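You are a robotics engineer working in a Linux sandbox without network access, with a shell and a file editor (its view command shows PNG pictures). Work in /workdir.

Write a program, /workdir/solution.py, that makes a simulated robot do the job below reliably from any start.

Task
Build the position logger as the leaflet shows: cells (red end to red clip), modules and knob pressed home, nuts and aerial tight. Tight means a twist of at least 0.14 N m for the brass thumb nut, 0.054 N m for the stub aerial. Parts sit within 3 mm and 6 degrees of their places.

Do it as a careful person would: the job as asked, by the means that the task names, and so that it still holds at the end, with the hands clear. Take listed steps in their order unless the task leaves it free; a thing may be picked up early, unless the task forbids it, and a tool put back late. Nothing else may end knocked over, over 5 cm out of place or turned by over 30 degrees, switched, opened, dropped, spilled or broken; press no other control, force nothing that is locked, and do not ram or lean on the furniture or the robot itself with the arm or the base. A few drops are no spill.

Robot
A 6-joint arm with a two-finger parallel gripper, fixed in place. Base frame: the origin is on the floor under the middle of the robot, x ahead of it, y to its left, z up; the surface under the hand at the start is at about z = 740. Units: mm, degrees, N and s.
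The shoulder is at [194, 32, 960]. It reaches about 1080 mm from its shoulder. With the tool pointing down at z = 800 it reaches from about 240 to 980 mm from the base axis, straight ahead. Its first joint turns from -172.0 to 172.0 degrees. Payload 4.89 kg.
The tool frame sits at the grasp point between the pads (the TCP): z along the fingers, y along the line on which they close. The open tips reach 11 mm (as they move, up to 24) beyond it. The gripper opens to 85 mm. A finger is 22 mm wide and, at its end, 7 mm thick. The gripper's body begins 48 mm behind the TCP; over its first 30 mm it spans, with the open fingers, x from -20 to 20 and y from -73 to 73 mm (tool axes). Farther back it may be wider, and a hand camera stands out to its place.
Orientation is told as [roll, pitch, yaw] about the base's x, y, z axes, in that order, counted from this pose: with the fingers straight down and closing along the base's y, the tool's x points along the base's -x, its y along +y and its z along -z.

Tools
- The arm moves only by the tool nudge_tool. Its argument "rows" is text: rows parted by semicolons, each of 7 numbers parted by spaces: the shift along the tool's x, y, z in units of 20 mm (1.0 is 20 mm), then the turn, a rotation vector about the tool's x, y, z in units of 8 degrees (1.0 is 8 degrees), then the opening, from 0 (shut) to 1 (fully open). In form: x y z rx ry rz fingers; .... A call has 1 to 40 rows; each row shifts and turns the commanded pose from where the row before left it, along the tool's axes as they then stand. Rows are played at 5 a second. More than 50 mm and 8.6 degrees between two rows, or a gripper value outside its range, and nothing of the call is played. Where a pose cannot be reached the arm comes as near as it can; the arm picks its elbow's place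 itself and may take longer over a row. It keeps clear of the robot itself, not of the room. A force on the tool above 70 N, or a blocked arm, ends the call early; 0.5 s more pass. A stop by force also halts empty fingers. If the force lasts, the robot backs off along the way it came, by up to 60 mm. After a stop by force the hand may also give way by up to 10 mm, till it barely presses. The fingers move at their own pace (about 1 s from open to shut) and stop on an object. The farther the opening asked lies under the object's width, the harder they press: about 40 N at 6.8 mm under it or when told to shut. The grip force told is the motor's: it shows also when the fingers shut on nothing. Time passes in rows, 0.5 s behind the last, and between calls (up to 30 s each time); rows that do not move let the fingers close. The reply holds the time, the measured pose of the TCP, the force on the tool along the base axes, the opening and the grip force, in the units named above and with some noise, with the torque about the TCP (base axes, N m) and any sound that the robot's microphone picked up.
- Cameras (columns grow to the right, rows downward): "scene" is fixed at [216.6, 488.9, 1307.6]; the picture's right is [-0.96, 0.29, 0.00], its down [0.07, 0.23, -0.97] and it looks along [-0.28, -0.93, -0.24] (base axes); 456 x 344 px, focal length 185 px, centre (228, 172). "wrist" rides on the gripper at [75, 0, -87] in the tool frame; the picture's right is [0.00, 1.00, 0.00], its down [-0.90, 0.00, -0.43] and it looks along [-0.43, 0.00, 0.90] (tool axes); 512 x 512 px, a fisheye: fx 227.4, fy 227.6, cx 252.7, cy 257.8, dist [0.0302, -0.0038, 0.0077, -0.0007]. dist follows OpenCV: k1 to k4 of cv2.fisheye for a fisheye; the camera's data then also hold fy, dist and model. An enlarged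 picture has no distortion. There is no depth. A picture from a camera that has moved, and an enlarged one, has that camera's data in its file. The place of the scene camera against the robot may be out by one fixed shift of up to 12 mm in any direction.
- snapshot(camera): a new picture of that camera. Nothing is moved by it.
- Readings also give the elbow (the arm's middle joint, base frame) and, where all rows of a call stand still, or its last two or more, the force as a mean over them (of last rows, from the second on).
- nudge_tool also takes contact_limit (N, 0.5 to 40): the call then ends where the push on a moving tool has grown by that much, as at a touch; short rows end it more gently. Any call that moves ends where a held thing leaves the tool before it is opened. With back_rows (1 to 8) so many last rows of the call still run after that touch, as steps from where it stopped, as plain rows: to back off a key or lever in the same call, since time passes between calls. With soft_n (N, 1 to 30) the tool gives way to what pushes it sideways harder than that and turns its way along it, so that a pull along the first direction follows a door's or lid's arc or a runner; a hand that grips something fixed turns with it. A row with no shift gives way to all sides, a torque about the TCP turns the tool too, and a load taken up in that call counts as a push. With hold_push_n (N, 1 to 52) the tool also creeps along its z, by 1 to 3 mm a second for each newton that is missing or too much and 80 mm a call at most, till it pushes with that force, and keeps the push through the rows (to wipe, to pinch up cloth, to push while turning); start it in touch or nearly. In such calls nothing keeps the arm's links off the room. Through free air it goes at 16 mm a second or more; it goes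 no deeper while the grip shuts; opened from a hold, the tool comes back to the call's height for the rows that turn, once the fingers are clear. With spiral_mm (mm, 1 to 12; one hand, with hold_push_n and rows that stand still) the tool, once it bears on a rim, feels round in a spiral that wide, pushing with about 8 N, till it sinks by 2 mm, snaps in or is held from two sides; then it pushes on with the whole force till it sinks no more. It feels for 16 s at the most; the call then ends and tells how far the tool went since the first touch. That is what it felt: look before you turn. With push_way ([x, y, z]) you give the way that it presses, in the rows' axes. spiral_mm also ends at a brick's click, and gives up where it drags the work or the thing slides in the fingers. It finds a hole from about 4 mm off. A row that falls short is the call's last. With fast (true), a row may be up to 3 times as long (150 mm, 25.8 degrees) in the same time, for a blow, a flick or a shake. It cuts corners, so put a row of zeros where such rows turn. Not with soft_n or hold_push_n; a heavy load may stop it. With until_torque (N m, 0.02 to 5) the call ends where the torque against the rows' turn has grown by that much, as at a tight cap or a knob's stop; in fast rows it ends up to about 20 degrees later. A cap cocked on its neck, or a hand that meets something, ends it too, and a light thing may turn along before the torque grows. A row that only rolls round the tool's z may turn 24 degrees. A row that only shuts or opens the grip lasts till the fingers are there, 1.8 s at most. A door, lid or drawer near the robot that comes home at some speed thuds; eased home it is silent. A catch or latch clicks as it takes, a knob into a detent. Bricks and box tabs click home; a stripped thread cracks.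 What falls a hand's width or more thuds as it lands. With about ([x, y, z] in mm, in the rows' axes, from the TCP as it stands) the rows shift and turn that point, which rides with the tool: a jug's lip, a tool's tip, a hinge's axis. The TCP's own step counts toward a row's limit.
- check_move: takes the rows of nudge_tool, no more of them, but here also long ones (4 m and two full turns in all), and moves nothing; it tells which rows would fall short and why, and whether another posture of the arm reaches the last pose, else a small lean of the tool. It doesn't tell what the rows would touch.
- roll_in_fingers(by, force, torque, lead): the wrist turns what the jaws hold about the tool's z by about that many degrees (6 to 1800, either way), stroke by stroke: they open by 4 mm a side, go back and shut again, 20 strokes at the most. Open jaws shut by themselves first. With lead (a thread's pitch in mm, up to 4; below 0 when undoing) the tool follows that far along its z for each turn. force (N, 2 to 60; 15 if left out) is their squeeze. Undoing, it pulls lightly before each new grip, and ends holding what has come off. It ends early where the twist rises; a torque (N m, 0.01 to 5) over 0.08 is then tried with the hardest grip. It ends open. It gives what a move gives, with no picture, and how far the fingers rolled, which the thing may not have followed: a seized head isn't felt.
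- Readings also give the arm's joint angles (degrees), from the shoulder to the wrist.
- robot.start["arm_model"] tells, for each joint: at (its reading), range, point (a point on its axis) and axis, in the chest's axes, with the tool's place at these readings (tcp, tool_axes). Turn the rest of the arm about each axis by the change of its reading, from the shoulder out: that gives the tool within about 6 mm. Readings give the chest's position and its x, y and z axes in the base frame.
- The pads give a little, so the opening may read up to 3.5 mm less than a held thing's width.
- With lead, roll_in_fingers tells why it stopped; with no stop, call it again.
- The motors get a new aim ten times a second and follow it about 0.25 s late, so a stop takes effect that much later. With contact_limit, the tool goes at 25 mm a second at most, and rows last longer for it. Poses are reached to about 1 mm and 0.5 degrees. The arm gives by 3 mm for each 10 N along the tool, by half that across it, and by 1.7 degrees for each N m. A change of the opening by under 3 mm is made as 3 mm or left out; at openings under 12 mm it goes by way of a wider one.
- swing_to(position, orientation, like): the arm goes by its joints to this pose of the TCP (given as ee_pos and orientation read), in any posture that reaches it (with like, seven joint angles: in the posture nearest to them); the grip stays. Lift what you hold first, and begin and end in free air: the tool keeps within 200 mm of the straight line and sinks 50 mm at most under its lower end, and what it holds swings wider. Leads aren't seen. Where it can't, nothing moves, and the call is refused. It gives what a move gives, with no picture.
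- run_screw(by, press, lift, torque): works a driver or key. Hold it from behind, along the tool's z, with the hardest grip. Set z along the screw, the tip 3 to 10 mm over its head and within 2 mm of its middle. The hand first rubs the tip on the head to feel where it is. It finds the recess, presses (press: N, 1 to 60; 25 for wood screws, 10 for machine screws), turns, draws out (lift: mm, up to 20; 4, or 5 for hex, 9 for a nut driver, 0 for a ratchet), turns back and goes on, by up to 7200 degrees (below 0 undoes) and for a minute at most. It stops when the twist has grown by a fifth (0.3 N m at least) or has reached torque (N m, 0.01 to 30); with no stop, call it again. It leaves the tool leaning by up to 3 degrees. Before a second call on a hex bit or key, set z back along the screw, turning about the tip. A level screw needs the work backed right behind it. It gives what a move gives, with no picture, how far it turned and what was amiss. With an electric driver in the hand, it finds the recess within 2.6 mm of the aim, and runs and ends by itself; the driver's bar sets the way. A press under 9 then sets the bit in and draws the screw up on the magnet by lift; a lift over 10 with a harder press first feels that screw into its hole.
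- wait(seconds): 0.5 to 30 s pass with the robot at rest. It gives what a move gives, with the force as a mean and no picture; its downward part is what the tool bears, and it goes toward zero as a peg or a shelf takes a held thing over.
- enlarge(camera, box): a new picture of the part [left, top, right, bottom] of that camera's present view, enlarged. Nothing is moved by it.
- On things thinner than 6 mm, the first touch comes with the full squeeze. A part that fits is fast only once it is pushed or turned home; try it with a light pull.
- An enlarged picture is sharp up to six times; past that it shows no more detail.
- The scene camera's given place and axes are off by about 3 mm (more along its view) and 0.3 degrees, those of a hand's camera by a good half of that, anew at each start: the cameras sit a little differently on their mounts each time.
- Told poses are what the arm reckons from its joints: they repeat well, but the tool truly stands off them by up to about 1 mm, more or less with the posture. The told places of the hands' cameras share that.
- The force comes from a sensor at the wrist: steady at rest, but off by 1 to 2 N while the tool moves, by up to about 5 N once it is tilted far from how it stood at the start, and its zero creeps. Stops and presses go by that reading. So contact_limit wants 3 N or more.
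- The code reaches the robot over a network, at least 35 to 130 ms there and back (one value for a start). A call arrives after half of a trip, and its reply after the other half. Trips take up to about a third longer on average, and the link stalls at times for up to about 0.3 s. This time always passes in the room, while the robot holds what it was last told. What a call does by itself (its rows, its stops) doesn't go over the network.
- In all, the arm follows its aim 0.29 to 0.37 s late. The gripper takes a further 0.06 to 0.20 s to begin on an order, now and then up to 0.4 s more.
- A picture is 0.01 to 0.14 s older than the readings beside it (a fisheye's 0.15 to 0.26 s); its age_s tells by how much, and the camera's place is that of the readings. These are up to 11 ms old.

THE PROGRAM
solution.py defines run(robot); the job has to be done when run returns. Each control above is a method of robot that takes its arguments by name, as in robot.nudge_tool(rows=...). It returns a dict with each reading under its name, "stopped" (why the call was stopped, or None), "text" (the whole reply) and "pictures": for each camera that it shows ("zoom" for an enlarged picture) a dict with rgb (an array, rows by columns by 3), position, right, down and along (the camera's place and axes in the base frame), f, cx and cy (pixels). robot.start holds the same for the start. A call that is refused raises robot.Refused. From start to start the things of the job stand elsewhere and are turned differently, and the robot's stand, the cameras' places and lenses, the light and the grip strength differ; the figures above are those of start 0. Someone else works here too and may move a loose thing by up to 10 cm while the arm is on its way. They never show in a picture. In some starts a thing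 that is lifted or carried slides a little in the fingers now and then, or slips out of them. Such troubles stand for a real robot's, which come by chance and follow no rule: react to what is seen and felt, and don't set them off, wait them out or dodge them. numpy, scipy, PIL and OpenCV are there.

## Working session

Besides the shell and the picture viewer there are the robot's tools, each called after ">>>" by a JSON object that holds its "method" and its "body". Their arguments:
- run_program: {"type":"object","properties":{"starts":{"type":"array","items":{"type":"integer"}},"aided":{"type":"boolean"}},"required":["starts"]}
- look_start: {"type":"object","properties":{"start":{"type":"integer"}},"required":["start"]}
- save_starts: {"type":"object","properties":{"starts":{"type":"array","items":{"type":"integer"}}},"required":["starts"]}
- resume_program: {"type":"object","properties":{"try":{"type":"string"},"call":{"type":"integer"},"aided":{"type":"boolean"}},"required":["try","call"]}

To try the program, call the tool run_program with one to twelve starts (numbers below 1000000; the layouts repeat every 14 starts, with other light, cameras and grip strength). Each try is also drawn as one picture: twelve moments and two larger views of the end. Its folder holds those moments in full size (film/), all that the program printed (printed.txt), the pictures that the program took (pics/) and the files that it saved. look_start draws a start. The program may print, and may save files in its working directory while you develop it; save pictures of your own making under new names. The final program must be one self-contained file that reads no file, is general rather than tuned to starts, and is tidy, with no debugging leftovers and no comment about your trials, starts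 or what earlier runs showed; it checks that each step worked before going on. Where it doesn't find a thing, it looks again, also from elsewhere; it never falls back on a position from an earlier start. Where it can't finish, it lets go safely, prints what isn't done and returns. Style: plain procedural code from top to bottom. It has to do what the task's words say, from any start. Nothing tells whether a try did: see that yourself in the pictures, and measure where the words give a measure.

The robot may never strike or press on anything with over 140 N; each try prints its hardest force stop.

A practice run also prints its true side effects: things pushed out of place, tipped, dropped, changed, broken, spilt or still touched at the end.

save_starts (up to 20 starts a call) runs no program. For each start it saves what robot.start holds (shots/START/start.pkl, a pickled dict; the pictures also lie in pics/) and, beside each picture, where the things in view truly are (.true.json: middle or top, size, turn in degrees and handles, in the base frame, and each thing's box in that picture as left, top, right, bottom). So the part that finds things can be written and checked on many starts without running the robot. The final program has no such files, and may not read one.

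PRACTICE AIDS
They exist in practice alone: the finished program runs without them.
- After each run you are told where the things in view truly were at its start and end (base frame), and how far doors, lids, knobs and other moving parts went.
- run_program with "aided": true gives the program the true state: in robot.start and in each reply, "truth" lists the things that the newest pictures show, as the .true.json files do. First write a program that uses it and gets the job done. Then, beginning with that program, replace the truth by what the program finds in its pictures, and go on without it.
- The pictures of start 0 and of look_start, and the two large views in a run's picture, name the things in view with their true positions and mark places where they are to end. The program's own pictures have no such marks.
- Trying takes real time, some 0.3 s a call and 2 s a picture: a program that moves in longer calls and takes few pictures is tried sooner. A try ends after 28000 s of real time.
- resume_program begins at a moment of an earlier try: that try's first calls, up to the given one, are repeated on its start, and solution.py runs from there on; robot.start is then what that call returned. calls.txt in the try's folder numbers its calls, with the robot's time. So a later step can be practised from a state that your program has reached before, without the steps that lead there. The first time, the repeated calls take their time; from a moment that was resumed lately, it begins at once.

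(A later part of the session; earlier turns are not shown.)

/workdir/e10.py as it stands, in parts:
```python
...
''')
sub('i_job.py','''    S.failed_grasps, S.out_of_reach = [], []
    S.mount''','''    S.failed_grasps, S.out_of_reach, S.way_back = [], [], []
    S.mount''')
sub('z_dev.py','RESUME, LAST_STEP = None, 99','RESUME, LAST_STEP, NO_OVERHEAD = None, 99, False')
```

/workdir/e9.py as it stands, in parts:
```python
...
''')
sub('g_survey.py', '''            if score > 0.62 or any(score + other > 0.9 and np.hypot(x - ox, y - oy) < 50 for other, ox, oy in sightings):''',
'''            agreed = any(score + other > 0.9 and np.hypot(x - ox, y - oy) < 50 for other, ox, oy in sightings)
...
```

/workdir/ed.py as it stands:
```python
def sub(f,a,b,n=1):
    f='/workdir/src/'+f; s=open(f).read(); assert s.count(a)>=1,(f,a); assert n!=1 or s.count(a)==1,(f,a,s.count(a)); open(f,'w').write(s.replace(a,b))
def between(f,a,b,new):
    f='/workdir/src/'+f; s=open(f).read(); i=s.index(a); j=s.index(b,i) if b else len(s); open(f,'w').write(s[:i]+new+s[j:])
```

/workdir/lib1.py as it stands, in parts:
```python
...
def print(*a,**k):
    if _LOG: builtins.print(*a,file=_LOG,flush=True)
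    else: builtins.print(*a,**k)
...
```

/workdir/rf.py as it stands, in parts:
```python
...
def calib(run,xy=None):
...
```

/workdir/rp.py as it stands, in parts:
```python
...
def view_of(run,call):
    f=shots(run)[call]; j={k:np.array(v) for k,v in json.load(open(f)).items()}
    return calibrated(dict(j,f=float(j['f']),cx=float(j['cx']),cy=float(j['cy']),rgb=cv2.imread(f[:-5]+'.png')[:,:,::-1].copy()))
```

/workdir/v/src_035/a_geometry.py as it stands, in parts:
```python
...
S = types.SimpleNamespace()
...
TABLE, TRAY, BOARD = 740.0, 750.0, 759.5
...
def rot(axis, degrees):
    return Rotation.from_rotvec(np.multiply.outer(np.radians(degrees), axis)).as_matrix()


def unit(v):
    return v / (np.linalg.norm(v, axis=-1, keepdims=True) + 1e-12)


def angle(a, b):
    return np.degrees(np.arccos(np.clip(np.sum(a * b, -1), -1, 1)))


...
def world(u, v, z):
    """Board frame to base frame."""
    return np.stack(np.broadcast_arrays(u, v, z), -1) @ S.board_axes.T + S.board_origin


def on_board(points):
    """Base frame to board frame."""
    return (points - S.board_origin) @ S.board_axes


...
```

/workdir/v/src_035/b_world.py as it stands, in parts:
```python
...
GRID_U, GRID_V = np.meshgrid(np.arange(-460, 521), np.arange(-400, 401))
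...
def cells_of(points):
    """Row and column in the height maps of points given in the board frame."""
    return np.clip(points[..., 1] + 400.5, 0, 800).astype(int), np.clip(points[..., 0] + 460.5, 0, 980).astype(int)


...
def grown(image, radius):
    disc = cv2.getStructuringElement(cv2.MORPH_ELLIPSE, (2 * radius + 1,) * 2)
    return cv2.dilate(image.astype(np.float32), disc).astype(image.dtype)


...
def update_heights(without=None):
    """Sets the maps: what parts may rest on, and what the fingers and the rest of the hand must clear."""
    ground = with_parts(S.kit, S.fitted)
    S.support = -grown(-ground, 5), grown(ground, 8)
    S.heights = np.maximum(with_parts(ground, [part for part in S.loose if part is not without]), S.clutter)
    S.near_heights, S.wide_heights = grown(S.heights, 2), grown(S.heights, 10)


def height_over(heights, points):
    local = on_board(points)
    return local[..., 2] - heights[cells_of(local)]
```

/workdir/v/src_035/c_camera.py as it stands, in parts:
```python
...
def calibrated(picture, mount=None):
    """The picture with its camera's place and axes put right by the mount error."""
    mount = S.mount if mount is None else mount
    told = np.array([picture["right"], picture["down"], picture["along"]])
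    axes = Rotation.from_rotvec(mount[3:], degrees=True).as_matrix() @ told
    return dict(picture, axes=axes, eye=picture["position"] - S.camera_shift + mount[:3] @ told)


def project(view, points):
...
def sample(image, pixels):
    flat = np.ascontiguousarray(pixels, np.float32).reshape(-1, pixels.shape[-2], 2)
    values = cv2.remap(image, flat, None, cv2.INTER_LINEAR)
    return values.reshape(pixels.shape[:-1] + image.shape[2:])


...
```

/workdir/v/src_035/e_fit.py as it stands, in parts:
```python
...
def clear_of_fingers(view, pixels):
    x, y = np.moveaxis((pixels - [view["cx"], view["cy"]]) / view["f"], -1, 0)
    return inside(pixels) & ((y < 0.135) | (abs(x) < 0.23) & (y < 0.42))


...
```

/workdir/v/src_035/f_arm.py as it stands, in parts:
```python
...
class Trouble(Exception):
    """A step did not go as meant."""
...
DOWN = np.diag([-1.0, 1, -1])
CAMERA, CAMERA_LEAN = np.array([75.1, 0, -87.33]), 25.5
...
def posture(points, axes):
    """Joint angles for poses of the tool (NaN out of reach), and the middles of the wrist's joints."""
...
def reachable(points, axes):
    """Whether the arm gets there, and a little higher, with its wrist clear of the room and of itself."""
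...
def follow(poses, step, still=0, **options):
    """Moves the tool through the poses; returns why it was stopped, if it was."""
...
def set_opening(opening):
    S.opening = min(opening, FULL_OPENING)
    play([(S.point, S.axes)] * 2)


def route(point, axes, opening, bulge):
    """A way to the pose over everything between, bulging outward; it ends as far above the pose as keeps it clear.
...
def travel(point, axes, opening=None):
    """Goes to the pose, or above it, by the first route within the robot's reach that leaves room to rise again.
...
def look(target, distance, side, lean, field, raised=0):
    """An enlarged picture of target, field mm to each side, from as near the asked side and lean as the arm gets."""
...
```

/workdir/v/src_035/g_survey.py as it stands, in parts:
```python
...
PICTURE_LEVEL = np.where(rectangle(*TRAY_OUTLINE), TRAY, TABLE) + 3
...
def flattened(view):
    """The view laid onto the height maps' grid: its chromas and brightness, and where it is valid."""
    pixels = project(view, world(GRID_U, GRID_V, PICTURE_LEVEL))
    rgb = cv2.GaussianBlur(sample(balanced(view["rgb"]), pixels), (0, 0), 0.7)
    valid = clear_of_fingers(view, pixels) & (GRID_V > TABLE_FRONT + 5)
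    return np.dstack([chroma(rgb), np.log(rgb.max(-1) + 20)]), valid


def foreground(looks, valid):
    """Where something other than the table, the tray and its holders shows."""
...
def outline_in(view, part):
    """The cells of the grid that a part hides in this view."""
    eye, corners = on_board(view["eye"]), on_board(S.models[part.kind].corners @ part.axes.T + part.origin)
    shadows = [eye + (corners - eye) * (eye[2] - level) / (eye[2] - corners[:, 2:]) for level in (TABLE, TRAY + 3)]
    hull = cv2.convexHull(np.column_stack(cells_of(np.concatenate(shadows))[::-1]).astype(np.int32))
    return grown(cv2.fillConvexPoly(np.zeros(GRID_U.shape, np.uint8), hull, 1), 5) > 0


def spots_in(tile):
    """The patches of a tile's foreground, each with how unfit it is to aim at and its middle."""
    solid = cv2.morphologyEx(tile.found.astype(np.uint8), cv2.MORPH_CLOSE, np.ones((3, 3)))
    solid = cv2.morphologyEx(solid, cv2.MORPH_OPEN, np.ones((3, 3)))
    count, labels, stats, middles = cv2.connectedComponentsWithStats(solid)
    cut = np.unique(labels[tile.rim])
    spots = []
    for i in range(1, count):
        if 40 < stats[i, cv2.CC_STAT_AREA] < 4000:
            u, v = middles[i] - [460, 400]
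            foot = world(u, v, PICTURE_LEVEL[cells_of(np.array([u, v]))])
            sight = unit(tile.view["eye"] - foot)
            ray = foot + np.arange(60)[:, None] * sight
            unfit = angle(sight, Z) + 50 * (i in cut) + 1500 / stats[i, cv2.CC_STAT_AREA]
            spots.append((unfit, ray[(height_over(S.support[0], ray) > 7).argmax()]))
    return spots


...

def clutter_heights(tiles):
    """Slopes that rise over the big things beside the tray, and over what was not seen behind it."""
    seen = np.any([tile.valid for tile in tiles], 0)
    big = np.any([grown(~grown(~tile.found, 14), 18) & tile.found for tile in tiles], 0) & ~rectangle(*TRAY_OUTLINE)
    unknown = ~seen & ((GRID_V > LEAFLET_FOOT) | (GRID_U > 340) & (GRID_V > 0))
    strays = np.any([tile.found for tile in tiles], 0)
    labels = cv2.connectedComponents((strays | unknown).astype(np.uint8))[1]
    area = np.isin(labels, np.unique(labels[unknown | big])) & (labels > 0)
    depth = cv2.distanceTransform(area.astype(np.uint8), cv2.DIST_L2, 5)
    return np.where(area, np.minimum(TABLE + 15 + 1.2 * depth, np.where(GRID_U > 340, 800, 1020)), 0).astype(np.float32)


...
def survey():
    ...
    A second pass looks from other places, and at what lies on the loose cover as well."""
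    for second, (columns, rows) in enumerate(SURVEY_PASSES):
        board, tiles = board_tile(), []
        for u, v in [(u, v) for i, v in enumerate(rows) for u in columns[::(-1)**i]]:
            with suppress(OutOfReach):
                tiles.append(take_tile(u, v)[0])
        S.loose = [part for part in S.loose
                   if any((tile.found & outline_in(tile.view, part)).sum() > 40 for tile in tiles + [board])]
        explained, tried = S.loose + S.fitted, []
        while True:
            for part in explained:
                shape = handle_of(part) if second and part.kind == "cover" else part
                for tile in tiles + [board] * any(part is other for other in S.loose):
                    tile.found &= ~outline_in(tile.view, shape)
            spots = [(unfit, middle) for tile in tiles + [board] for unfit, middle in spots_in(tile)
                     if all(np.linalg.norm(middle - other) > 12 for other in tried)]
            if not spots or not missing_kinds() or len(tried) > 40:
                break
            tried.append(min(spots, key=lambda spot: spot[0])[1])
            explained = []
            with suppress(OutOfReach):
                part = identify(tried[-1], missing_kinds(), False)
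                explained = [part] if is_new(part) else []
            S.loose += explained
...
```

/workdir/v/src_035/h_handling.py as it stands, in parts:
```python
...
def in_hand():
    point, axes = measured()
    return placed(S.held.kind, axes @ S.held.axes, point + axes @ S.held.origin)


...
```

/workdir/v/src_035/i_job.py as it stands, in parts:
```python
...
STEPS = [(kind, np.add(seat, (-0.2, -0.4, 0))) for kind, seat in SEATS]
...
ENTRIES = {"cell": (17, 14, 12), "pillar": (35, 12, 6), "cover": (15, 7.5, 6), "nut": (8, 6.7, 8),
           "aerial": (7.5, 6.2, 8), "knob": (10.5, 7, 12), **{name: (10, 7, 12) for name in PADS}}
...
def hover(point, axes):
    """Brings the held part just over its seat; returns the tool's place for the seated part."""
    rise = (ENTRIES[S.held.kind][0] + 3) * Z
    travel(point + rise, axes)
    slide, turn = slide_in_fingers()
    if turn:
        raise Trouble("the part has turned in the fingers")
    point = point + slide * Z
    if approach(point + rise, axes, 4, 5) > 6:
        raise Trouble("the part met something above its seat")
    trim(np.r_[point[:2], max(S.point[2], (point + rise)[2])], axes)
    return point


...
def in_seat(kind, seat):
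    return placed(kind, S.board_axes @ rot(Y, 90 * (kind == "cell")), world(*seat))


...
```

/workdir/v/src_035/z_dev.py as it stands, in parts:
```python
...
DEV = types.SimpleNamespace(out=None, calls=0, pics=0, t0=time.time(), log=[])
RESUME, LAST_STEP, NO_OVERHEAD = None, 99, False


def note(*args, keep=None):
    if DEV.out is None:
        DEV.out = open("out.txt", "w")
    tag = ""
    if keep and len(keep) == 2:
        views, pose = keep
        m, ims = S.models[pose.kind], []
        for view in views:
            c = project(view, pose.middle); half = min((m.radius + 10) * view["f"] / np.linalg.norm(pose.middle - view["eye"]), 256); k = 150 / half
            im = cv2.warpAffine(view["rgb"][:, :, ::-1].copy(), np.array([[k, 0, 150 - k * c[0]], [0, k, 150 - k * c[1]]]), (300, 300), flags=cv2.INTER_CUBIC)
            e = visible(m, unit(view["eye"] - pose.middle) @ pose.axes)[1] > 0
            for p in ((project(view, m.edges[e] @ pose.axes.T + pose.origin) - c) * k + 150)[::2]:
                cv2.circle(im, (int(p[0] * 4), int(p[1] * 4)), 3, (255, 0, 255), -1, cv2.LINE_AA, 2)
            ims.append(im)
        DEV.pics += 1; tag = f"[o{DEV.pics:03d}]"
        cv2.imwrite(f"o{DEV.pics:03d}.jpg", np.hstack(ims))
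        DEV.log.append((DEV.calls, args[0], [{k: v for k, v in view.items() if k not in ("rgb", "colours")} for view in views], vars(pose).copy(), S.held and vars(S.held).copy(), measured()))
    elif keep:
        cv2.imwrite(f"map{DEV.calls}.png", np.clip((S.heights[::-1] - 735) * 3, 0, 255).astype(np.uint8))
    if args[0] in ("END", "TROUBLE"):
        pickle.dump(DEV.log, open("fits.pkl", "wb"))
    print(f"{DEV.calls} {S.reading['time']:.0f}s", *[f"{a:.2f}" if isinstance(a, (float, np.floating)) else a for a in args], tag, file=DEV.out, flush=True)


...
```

View /workdir/b.png

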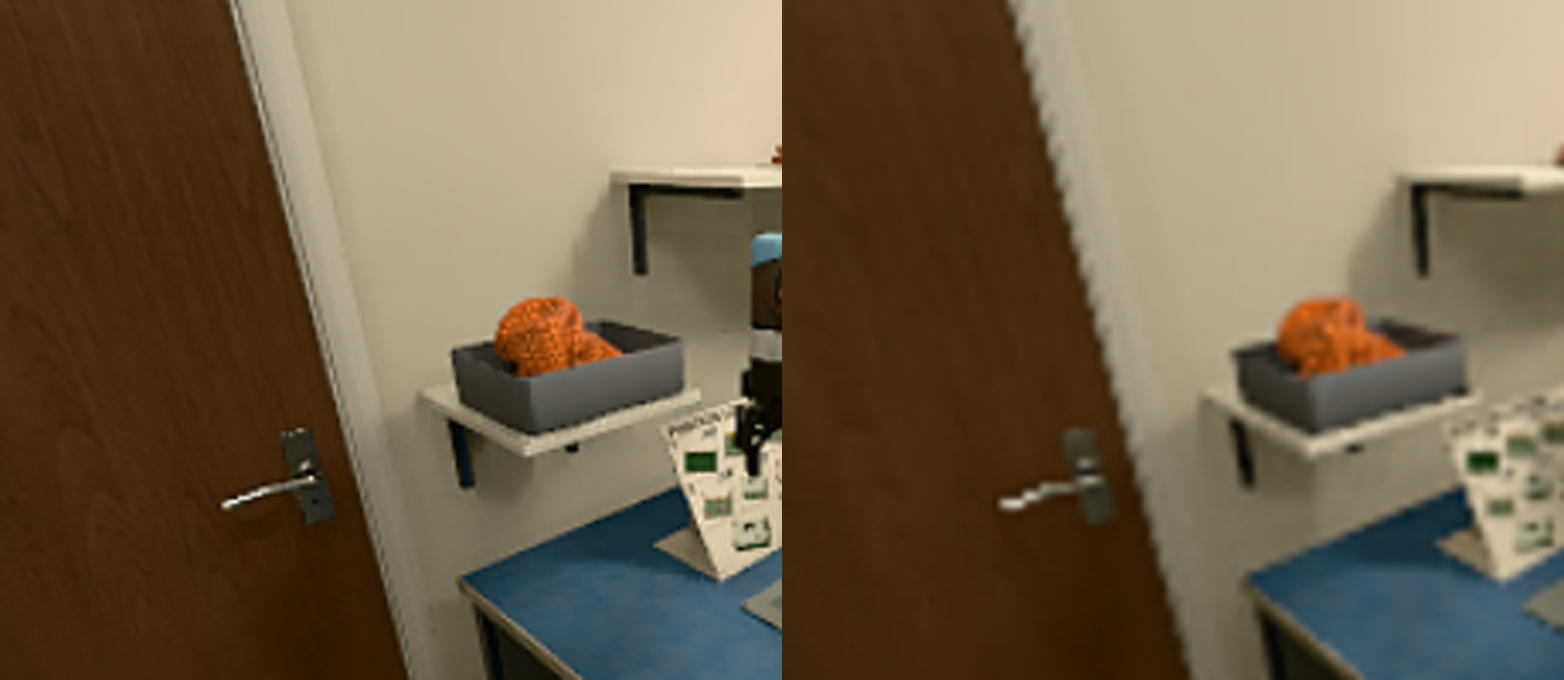

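```bash
cd /workdir && python - <<'E'
from ed import *
between('g_survey.py','def spots_in(tile):','def clutter_heights','''def spots_in(tile, clutter):
    """The patches of a tile's foreground, each with how unfit it is to aim at, and its middle if it lies low or high.

    What the tile's rim cuts off from the clutter is left out."""
    solid = cv2.morphologyEx(tile.found.astype(np.uint8), cv2.MORPH_CLOSE, np.ones((3, 3)))
    solid = cv2.morphologyEx(solid, cv2.MORPH_OPEN, np.ones((3, 3)))
    count, labels, stats, middles = cv2.connectedComponentsWithStats(solid)
    cut, cluttered = np.unique(labels[tile.rim]), np.unique(labels[clutter > 0])
    spots = []
    for i in range(1, count):
        if 40 < stats[i, cv2.CC_STAT_AREA] < 4000 and not (i in cut and i in cluttered):
            u, v = middles[i] - [460, 400]
            foot = world(u, v, PICTURE_LEVEL[cells_of(np.array([u, v]))])
            sight = unit(tile.view["eye"] - foot)
            ray = foot + np.arange(70)[:, None] * sight
            unfit = angle(sight, Z) + 50 * (i in cut) + 1500 / stats[i, cv2.CC_STAT_AREA]
            for rank, heights in enumerate(S.support):
                spots.append((unfit + 15 * rank, ray[np.flatnonzero(height_over(heights, ray) < 8).max(initial=0)]))
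    return spots


def take_tile(u, v, distance=290):
    """A view of the table round a place, laid onto the grid, and its looks."""
    view = calibrated(look(world(u, v, TRAY), distance, S.board[3] + 90, 12, 0.472 * distance, 25))
    looks, valid = flattened(view)
    return types.SimpleNamespace(view=view, valid=valid, found=foreground(looks, valid), rim=grown(~valid, 2)), looks


def board_tile():
    """A tile of the whole board, whose foreground is what has come onto it since the last part was fitted."""
    (tile, looks), square = take_tile(0, 66, 340), np.ones((3, 3))
    before = S.board_looks = looks if S.board_looks is None else S.board_looks
    change = np.maximum(looks - cv2.dilate(before, square), cv2.erode(before, square) - looks).max(-1)
    tile.found = (change > 0.2) & tile.valid & grown(S.board_area, 15)
    note("board tile", tile.found.sum(), on_board(tile.view["eye"]), keep=(tile, 0, 0))  #D
    return tile


''')
sub('g_survey.py','''        explained, tried = S.loose + S.fitted, []
''','''        explained, tried, clutter = S.loose + S.fitted, [], clutter_heights(tiles)
''')
sub('g_survey.py','in spots_in(tile)\n','in spots_in(tile, clutter)\n')
sub('i_job.py','''    rise = (ENTRIES[S.held.kind][0] + 3) * Z
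''','''    rise = (ENTRIES[S.held.kind][0] + 3) * Z
    dev_drop(point + rise, axes)  #D
''')
sub('z_dev.py','''    elif keep:
''','''    elif keep and len(keep) == 3:
        if keep[0].found.sum() > 40:
            im = sample(keep[0].view["rgb"], project(keep[0].view, world(GRID_U, GRID_V, PICTURE_LEVEL)))[:, :, ::-1].copy()
            im[grown(keep[0].found, 1) & ~keep[0].found] = (255, 0, 255); im[~keep[0].valid] //= 3
            cv2.imwrite(f"b{DEV.calls}.jpg", cv2.resize(im[280:520, 300:620][::-1], None, fx=2, fy=2))
    elif keep:
''')
sub('z_dev.py','''RESUME, LAST_STEP, NO_OVERHEAD = None, 99, False
''','''RESUME, LAST_STEP, NO_OVERHEAD, DROP = None, 99, False, 0
DEV.dropped, DEV.rng = set(), None


def dev_drop(point, axes):
    step = len(S.fitted)
    DEV.rng = DEV.rng or np.random.default_rng(int(abs(S.mount).sum() * 1e5))
    first = step not in DEV.dropped
    DEV.dropped.add(step)
    if not first or DEV.rng.random() >= DROP:
        return
    share = min(DEV.rng.uniform(0.6, 1.35), 1)
    if share == 1:
        travel(point + DEV.rng.uniform(0, 6) * Z, axes)
    else:
        poses = route(point, axes, S.opening, 0)
        follow(poses[:max(int(len(poses) * share), 1)], 31, still=2)
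    note("DROP", S.held.kind, share, on_board(in_hand().middle))
    width, S.held, S.survey_due = S.held.width, None, True
    set_opening(width + 6)
    raise Trouble("let go for practice")
''')
E
cat > t56.py <<'E'
from rf import *
run='036_start229'; calib(run)
S.fitted=[in_seat(*st) for st in STEPS[:14]]; update_heights()
def tile(k):
    view=view_of(run,k); looks,valid=flattened(view)
    return types.SimpleNamespace(view=view,valid=valid,found=foreground(looks,valid),rim=grown(~valid,2))
for ks in (range(1496,1539,3),range(1598,1680,3)):
    tiles=[tile(k) for k in ks]; cl=clutter_heights(tiles)
    for t in tiles:
        for p in S.fitted: t.found&=~outline_in(t.view,p)
    tried=[]
    for u,m in sorted([s for t in tiles for s in spots_in(t,cl)],key=lambda s:s[0]):
        if all(np.linalg.norm(m-o)>12 for o in tried): tried.append(m); print(round(u),on_board(m).round(),end='; ')
    print('\n')
# coverage of the new board tile
for yaw_side in (90,):
    axes=rot(Z,S.board[3]+90)@rot(Y,CAMERA_LEAN-12)@DOWN
    p=world(0,66,TRAY)-axes@CAMERA-axes@rot(Y,-CAMERA_LEAN)@Z*340
    print('tcp',on_board(p),reachable(p[None],axes[None]),posture(p,axes)[0])
    v=view_of(run,1493); v=dict(v,eye=p+axes@CAMERA)
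    for z in (760,786,805,845):
        pts=world(*np.mgrid[-130:131:5,-110:111:5],z); ok=clear_of_fingers(v,project(v,pts))
        print(z,[ (u,int(np.arange(-110,111,5)[ok[(u+130)//5]].min(initial=999)),int(np.arange(-110,111,5)[ok[(u+130)//5]].max(initial=-999))) for u in (-120,-105,0,105,120)])
E
python t56.py
```

```text
board None [ 650.71 -359.5    -0.72  269.92] [-0.47 -1.38  0.52  0.13  0.11 -0.14] [140. 133. 115.]
6 [ 202. -132.  758.]; 20 [ 264. -216.  748.]; 21 [-142. -187.  758.]; 22 [ -11. -200.  758.]; 26 [ 176. -165.  758.]; 34 [ 176. -182.  758.]; 87 [ 190. -176.  757.]; 

12 [ 264. -215.  748.]; 16 [ -14. -202.  753.]; 16 [-142. -186.  758.]; 18 [ 202. -135.  758.]; 29 [ 180. -163.  758.]; 36 [ 74.  86. 758.]; 44 [-99. 102. 747.]; 50 [ 170. -173.  766.]; 59 [-95.  69. 802.]; 108 [316. -90. 748.]; 
Traceback (most recent call last):
  File "/workdir/t56.py", line 19, in <module>
    print('tcp',on_board(p),reachable(p[None],axes[None]),posture(p,axes)[0])
                            ~~~~~~~~~^^^^^^^^^^^^^^^^^^^^
  File "/workdir/src/f_arm.py", line 59, in reachable
    for refused in S.out_of_reach:
                   ^^^^^^^^^^^^^^
AttributeError: 'types.SimpleNamespace' object has no attribute 'out_of_reach'
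```

```bash
cd /workdir; ls; cat t56.py; wc -l src/*.py solution.py; diff -q solution.py v/solution_035.py; diff -r src v/src_035 | head -150
```

```text
a.png
b.png
ba.py
ba2.py
ba3.py
build.py
cache.py
dev.py
e1.py
e10.py
e2.py
e3.py
e4.py
e5.py
e6.py
e7.py
e8.py
e9.py
ed.py
ends.py
exp_data.py
flips.py
k.py
lg.sh
lib0.py
lib1.py
m.py
mont.py
pics
rf.py
rp.py
runs
shot.py
shots
solution.py
sq.py
src
st.py
st2.py
start0
t1.py
t10.py
t11.py
t12.py
t13.py
t14.py
t15.py
t16.py
t17.py
t18.py
t19.py
t2.py
t20.py
t21.py
t22.py
t23.py
t3.py
t30.py
t31.py
t32.py
t33.py
t34.py
t4.py
t40.py
t41.py
t42.py
t43.py
t44.py
t45.py
t5.py
t50.py
t51.py
t52.py
t53.py
t54.py
t55.py
t56.py
t6.py
t7.py
t8.py
t9.py
undefined.py
v
vis.py
from rf import *
run='036_start229'; calib(run)
S.fitted=[in_seat(*st) for st in STEPS[:14]]; update_heights()
def tile(k):
    view=view_of(run,k); looks,valid=flattened(view)
    return types.SimpleNamespace(view=view,valid=valid,found=foreground(looks,valid),rim=grown(~valid,2))
for ks in (range(1496,1539,3),range(1598,1680,3)):
    tiles=[tile(k) for k in ks]; cl=clutter_heights(tiles)
    for t in tiles:
        for p in S.fitted: t.found&=~outline_in(t.view,p)
    tried=[]
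    for u,m in sorted([s for t in tiles for s in spots_in(t,cl)],key=lambda s:s[0]):
        if all(np.linalg.norm(m-o)>12 for o in tried): tried.append(m); print(round(u),on_board(m).round(),end='; ')
    print('\n')
# coverage of the new board tile
for yaw_side in (90,):
    axes=rot(Z,S.board[3]+90)@rot(Y,CAMERA_LEAN-12)@DOWN
    p=world(0,66,TRAY)-axes@CAMERA-axes@rot(Y,-CAMERA_LEAN)@Z*340
    print('tcp',on_board(p),reachable(p[None],axes[None]),posture(p,axes)[0])
    v=view_of(run,1493); v=dict(v,eye=p+axes@CAMERA)
    for z in (760,786,805,845):
        pts=world(*np.mgrid[-130:131:5,-110:111:5],z); ok=clear_of_fingers(v,project(v,pts))
        print(z,[ (u,int(np.arange(-110,111,5)[ok[(u+130)//5]].min(initial=999)),int(np.arange(-110,111,5)[ok[(u+130)//5]].max(initial=-999))) for u in (-120,-105,0,105,120)])
    85 src/a_geometry.py
    47 src/b_world.py
   117 src/c_camera.py
   153 src/d_models.py
   244 src/e_fit.py
   303 src/f_arm.py
   235 src/g_survey.py
   316 src/h_handling.py
   256 src/i_job.py
   111 src/z_dev.py
  1709 solution.py
  3576 total
diff -r src/g_survey.py v/src_035/g_survey.py
84,87c84,85
< def spots_in(tile, clutter):
<     """The patches of a tile's foreground, each with how unfit it is to aim at, and its middle if it lies low or high.
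< 
<     What the tile's rim cuts off from the clutter is left out."""
---
> def spots_in(tile):
>     """The patches of a tile's foreground, each with how unfit it is to aim at and its middle."""
91c89
<     cut, cluttered = np.unique(labels[tile.rim]), np.unique(labels[clutter > 0])
---
>     cut = np.unique(labels[tile.rim])
94c92
<         if 40 < stats[i, cv2.CC_STAT_AREA] < 4000 and not (i in cut and i in cluttered):
---
>         if 40 < stats[i, cv2.CC_STAT_AREA] < 4000:
98c96
<             ray = foot + np.arange(70)[:, None] * sight
---
>             ray = foot + np.arange(60)[:, None] * sight
100,101c98
<             for rank, heights in enumerate(S.support):
<                 spots.append((unfit + 15 * rank, ray[np.flatnonzero(height_over(heights, ray) < 8).max(initial=0)]))
---
>             spots.append((unfit, ray[(height_over(S.support[0], ray) > 7).argmax()]))
105c102
< def take_tile(u, v, distance=290):
---
> def take_tile(u, v):
107c104
<     view = calibrated(look(world(u, v, TRAY), distance, S.board[3] + 90, 12, 0.472 * distance, 25))
---
>     view = calibrated(look(world(u, v, TRAY), 290, S.board[3] + 90, 12, 137, 25))
113,114c110,111
<     """A tile of the whole board, whose foreground is what has come onto it since the last part was fitted."""
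<     (tile, looks), square = take_tile(0, 66, 340), np.ones((3, 3))
---
>     """A tile whose foreground is what has come onto the board since the last part was fitted."""
>     (tile, looks), square = take_tile(0, -10), np.ones((3, 3))
118d114
<     note("board tile", tile.found.sum(), on_board(tile.view["eye"]), keep=(tile, 0, 0))  #D
184c180
<         explained, tried, clutter = S.loose + S.fitted, [], clutter_heights(tiles)
---
>         explained, tried = S.loose + S.fitted, []
190c186
<             spots = [(unfit, middle) for tile in tiles + [board] for unfit, middle in spots_in(tile, clutter)
---
>             spots = [(unfit, middle) for tile in tiles + [board] for unfit, middle in spots_in(tile)
diff -r src/i_job.py v/src_035/i_job.py
26d25
<     dev_drop(point + rise, axes)  #D
diff -r src/z_dev.py v/src_035/z_dev.py
7,27c7
< RESUME, LAST_STEP, NO_OVERHEAD, DROP = None, 99, False, 0
< DEV.dropped, DEV.rng = set(), None
< 
< 
< def dev_drop(point, axes):
<     step = len(S.fitted)
<     DEV.rng = DEV.rng or np.random.default_rng(int(abs(S.mount).sum() * 1e5))
<     first = step not in DEV.dropped
<     DEV.dropped.add(step)
<     if not first or DEV.rng.random() >= DROP:
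<         return
<     share = min(DEV.rng.uniform(0.6, 1.35), 1)
<     if share == 1:
<         travel(point + DEV.rng.uniform(0, 6) * Z, axes)
<     else:
<         poses = route(point, axes, S.opening, 0)
<         follow(poses[:max(int(len(poses) * share), 1)], 31, still=2)
<     note("DROP", S.held.kind, share, on_board(in_hand().middle))
<     width, S.held, S.survey_due = S.held.width, None, True
<     set_opening(width + 6)
<     raise Trouble("let go for practice")
---
> RESUME, LAST_STEP, NO_OVERHEAD = None, 99, False
47,51d26
<     elif keep and len(keep) == 3:
<         if keep[0].found.sum() > 40:
<             im = sample(keep[0].view["rgb"], project(keep[0].view, world(GRID_U, GRID_V, PICTURE_LEVEL)))[:, :, ::-1].copy()
<             im[grown(keep[0].found, 1) & ~keep[0].found] = (255, 0, 255); im[~keep[0].valid] //= 3
<             cv2.imwrite(f"b{DEV.calls}.jpg", cv2.resize(im[280:520, 300:620][::-1], None, fx=2, fy=2))
```

```bash
cd /workdir; cat src/g_survey.py
```

```text
# ---------------------------------------------------------------- finding the board and the loose parts
PICTURE_LEVEL = np.where(rectangle(*TRAY_OUTLINE), TRAY, TABLE) + 3
# Aim u, v, side and lean of the views that calibrate the camera.
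BOARD_VIEWS = ((0, -15, 0, 0), (0, -15, -80, 25), (-90, -15, 0, 12), (0, -15, 0, 35),
               (0, -90, 0, 12), (90, -15, 0, 12), (0, -15, 80, 25), (0, -15, 150, 10))
# The u and the v at which each pass of a survey aims its views.
SURVEY_PASSES = ((range(-220, 341, 140), (-200, -65, 70)), (range(-330, 421, 125), (110, -10, -130, -230)))


def sight_board():
    """The board's rough place, from one clear picture or two that agree. Till then the hand only turns on the spot."""
    sightings = []
    for roll in (None, 80, 160, -80, -160):
        if roll:
            joints = posture(S.point, S.axes)[0]
            rolled = posture(S.point, axes_at(np.r_[joints[0], 0, 90, 90, 90, roll]))[0]
            follow([(S.point, axes_at(between)) for between in np.linspace(joints, rolled, 41)[1:]], 45, 4)
        for camera in ("wrist",) if roll else ("wrist", "scene"):
            picture = act("snapshot", camera=camera)["pictures"][camera]
            score, x, y, _ = match_board(calibrated(picture), SHOULDER, 1100, 6, range(0, 360, 15))
            note("sighting", camera, score, x, y)  #D
            agreed = any(score + other > 0.9 and np.hypot(x - ox, y - oy) < 50 for other, ox, oy in sightings)
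            if score > 0.62 or agreed:
                return x, y
            sightings.append((score, x, y))
    raise Trouble("the board is not in sight")


def locate_board():
    """Finds the board, and calibrates the hand's camera on it."""
    x, y = sight_board()
    set_board(x, y, 0, heading(np.array([x, y]) - SHOULDER[:2]) - 90)
    view = calibrated(look(world(0, -30, TRAY), 380, S.board[3] + 90, 15, 330))
    score, x, y, yaw = match_board(view, (x, y), 120, 3, range(0, 360, 6))
    note("board", score, x, y, yaw)  #D
    if score < 0.5:
        raise Trouble("the board is not where it seemed to be")
    set_board(x, y, 0, yaw)
    pictures = [look(world(u, v, BOARD), 270, yaw + 90 + side, lean, 135, 10) for u, v, side, lean in BOARD_VIEWS]
    view = calibrated(pictures[0])
    _, x, y, yaw = match_board(view, (x, y), 15, 1.5, yaw + np.arange(-6, 6.1))
    set_board(x, y, 0, yaw)
    fit_board(pictures)
    tray = sample(view["rgb"], project(view, world(*np.mgrid[-20:130:3, -130:-90:3], TRAY)))
    grey = np.median(tray.reshape(-1, 3), 0)
    S.white_balance = grey.mean() / grey
    return True


def flattened(view):
    """The view laid onto the height maps' grid: its chromas and brightness, and where it is valid."""
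    pixels = project(view, world(GRID_U, GRID_V, PICTURE_LEVEL))
    rgb = cv2.GaussianBlur(sample(balanced(view["rgb"]), pixels), (0, 0), 0.7)
    valid = clear_of_fingers(view, pixels) & (GRID_V > TABLE_FRONT + 5)
    return np.dstack([chroma(rgb), np.log(rgb.max(-1) + 20)]), valid


def foreground(looks, valid):
    """Where something other than the table, the tray and its holders shows."""
    tray = rectangle(*TRAY_OUTLINE)
    hue, light = looks[..., :2], looks[..., 2]
    coloured, dark = np.ones_like(valid), light < 4.5
    for area, usual, spread in ((tray, (0, 0), 0.19), (~tray, TABLE_HUE, 0.22)):
        alike = valid & area & (np.linalg.norm(hue - usual, axis=-1) < 0.25) & (light > 4.7)
        usual = np.median(hue[alike], 0) if alike.sum() > 500 else usual
        coloured &= (np.linalg.norm(hue - usual, axis=-1) > spread) | ~grown(area, 6)
    black = dark & (np.linalg.norm(hue, axis=-1) < 0.45)
    bright = (light - cv2.medianBlur((light * 40).astype(np.uint8), 31) / 40 > 0.17) & ~grown(~valid, 8)
    found = (coloured | black | bright) & valid & ~S.board_area & ~(dark & grown((S.kit > TRAY) & tray, 5))
    rim = grown(tray, 9) & grown(~tray, 13)
    return np.where(rim, grown(~grown(~(grown(found, 1)), 4), 3), found)


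def outline_in(view, part):
    """The cells of the grid that a part hides in this view."""
    eye, corners = on_board(view["eye"]), on_board(S.models[part.kind].corners @ part.axes.T + part.origin)
    shadows = [eye + (corners - eye) * (eye[2] - level) / (eye[2] - corners[:, 2:]) for level in (TABLE, TRAY + 3)]
    hull = cv2.convexHull(np.column_stack(cells_of(np.concatenate(shadows))[::-1]).astype(np.int32))
    return grown(cv2.fillConvexPoly(np.zeros(GRID_U.shape, np.uint8), hull, 1), 5) > 0


def spots_in(tile, clutter):
    """The patches of a tile's foreground, each with how unfit it is to aim at, and its middle if it lies low or high.

    What the tile's rim cuts off from the clutter is left out."""
    solid = cv2.morphologyEx(tile.found.astype(np.uint8), cv2.MORPH_CLOSE, np.ones((3, 3)))
    solid = cv2.morphologyEx(solid, cv2.MORPH_OPEN, np.ones((3, 3)))
    count, labels, stats, middles = cv2.connectedComponentsWithStats(solid)
    cut, cluttered = np.unique(labels[tile.rim]), np.unique(labels[clutter > 0])
    spots = []
    for i in range(1, count):
        if 40 < stats[i, cv2.CC_STAT_AREA] < 4000 and not (i in cut and i in cluttered):
            u, v = middles[i] - [460, 400]
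            foot = world(u, v, PICTURE_LEVEL[cells_of(np.array([u, v]))])
            sight = unit(tile.view["eye"] - foot)
            ray = foot + np.arange(70)[:, None] * sight
            unfit = angle(sight, Z) + 50 * (i in cut) + 1500 / stats[i, cv2.CC_STAT_AREA]
            for rank, heights in enumerate(S.support):
                spots.append((unfit + 15 * rank, ray[np.flatnonzero(height_over(heights, ray) < 8).max(initial=0)]))
    return spots


def take_tile(u, v, distance=290):
    """A view of the table round a place, laid onto the grid, and its looks."""
    view = calibrated(look(world(u, v, TRAY), distance, S.board[3] + 90, 12, 0.472 * distance, 25))
    looks, valid = flattened(view)
    return types.SimpleNamespace(view=view, valid=valid, found=foreground(looks, valid), rim=grown(~valid, 2)), looks


def board_tile():
    """A tile of the whole board, whose foreground is what has come onto it since the last part was fitted."""
    (tile, looks), square = take_tile(0, 66, 340), np.ones((3, 3))
    before = S.board_looks = looks if S.board_looks is None else S.board_looks
    change = np.maximum(looks - cv2.dilate(before, square), cv2.erode(before, square) - looks).max(-1)
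    tile.found = (change > 0.2) & tile.valid & grown(S.board_area, 15)
    note("board tile", tile.found.sum(), on_board(tile.view["eye"]), keep=(tile, 0, 0))  #D
    return tile


def clutter_heights(tiles):
    """Slopes that rise over the big things beside the tray, and over what was not seen behind it."""
    seen = np.any([tile.valid for tile in tiles], 0)
    big = np.any([grown(~grown(~tile.found, 14), 18) & tile.found for tile in tiles], 0) & ~rectangle(*TRAY_OUTLINE)
    unknown = ~seen & ((GRID_V > LEAFLET_FOOT) | (GRID_U > 340) & (GRID_V > 0))
    strays = np.any([tile.found for tile in tiles], 0)
    labels = cv2.connectedComponents((strays | unknown).astype(np.uint8))[1]
    area = np.isin(labels, np.unique(labels[unknown | big])) & (labels > 0)
    depth = cv2.distanceTransform(area.astype(np.uint8), cv2.DIST_L2, 5)
    return np.where(area, np.minimum(TABLE + 15 + 1.2 * depth, np.where(GRID_U > 340, 800, 1020)), 0).astype(np.float32)


def handle_of(cover):
    return placed("handle", cover.axes, cover.origin + cover.axes @ [*HANDLE, 0])


def measure_cover(handle):
    """The cover's pose, given its handle's: wide views tell which way round it lies, and how it is turned."""
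    views = close_views(handle.middle, 150, 290)
    planar = np.eye(6)[[0, 1, 2, 5]]
    level = rot(Z, heading(handle.axes[:, 0])) if handle.axes[2, 2] > 0.998 else handle.axes
    twins = [refine("cover", views, turn, handle.middle - turn @ [*HANDLE, 0], planar)
             for turn in (level, level @ rot(Z, 180))]
    cover = max(twins, key=lambda pose: pose.edge)
    note("cover twins", [(round(t.score), round(t.edge, 2)) for t in twins], (handle.middle - cover.middle) @ cover.axes, keep=(views, cover))  #D
    origin = handle.middle - cover.axes @ (S.models["handle"].middle + [*HANDLE, 0])
    return placed("cover", cover.axes, origin) if cover.edge > 0.18 else None


def identify(middle, kinds, thorough):
    """Looks closely at a place; returns the part of one of these kinds that lies there, if any."""
    views = close_views(middle, 44 if len(kinds) > 1 or kinds[0] in ("cell", "aerial", "cover") else 40)
    poses = [measure("handle" if kind == "cover" else kind, views, middle, thorough) for kind in kinds]
    pose = max(poses, key=lambda pose: pose.score)
    note("identify", on_board(middle), describe(pose), keep=(views, pose))  #D
    if not convincing(pose):
        return None
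    if pose.kind == "handle":
        return measure_cover(pose)
    return pose


def is_new(part):
    return part and all(np.linalg.norm(part.middle - other.middle) > 7 for other in S.loose + S.fitted)


def missing_kinds():
    have = [part.kind for part in S.loose + S.fitted]
    return [kind for kind in dict.fromkeys(S.kinds) if have.count(kind) < S.kinds.count(kind)]


def survey():
    """Looks over the board, the tray and the table round it until every part is known.

    A second pass looks from other places, and at what lies on the loose cover as well."""
    for second, (columns, rows) in enumerate(SURVEY_PASSES):
        board, tiles = board_tile(), []
        for u, v in [(u, v) for i, v in enumerate(rows) for u in columns[::(-1)**i]]:
            with suppress(OutOfReach):
                tiles.append(take_tile(u, v)[0])
        S.loose = [part for part in S.loose
                   if any((tile.found & outline_in(tile.view, part)).sum() > 40 for tile in tiles + [board])]
        explained, tried, clutter = S.loose + S.fitted, [], clutter_heights(tiles)
        while True:
            for part in explained:
                shape = handle_of(part) if second and part.kind == "cover" else part
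                for tile in tiles + [board] * any(part is other for other in S.loose):
                    tile.found &= ~outline_in(tile.view, shape)
            spots = [(unfit, middle) for tile in tiles + [board] for unfit, middle in spots_in(tile, clutter)
                     if all(np.linalg.norm(middle - other) > 12 for other in tried)]
            if not spots or not missing_kinds() or len(tried) > 40:
                break
            tried.append(min(spots, key=lambda spot: spot[0])[1])
            explained = []
            with suppress(OutOfReach):
                part = identify(tried[-1], missing_kinds(), False)
                explained = [part] if is_new(part) else []
            S.loose += explained
        S.clutter = clutter_heights(tiles)
        update_heights()
        note("survey", len(tried), missing_kinds(), keep=(tiles,))  #D
        if not missing_kinds():
            break
    S.survey_due = False


def aim_at(part):
    return handle_of(part).middle + 6 * Z if part.kind == "cover" else part.middle


def find(kind, seat):
    """A loose part of this kind, freshly measured.

    One at the seat, last moved or on the board comes first, then an upright one near the board."""
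    for _ in range(3):
        if S.survey_due:
            survey()
        S.survey_due = True
        known = [part for part in S.loose if part.kind == kind]
        if not known:
            continue
        old = min(known, key=lambda part: (np.linalg.norm(part.middle - world(*seat)) > 60, part is not S.last_moved,
                                           not S.board_area[cells_of(on_board(part.middle))], part.axes[2, 2] < 0.9,
                                           np.linalg.norm(part.middle - S.board_origin)))
        part = identify(aim_at(old), [kind], True)
        if part and np.linalg.norm(part.middle - old.middle) > 12:
            part = identify(aim_at(part), [kind], True)
        S.loose = [other for other in S.loose if other is not old]
        if is_new(part):
            S.loose.append(part)
            S.survey_due = False
            update_heights()
            return part
    raise Trouble(f"no {kind} was found")
```

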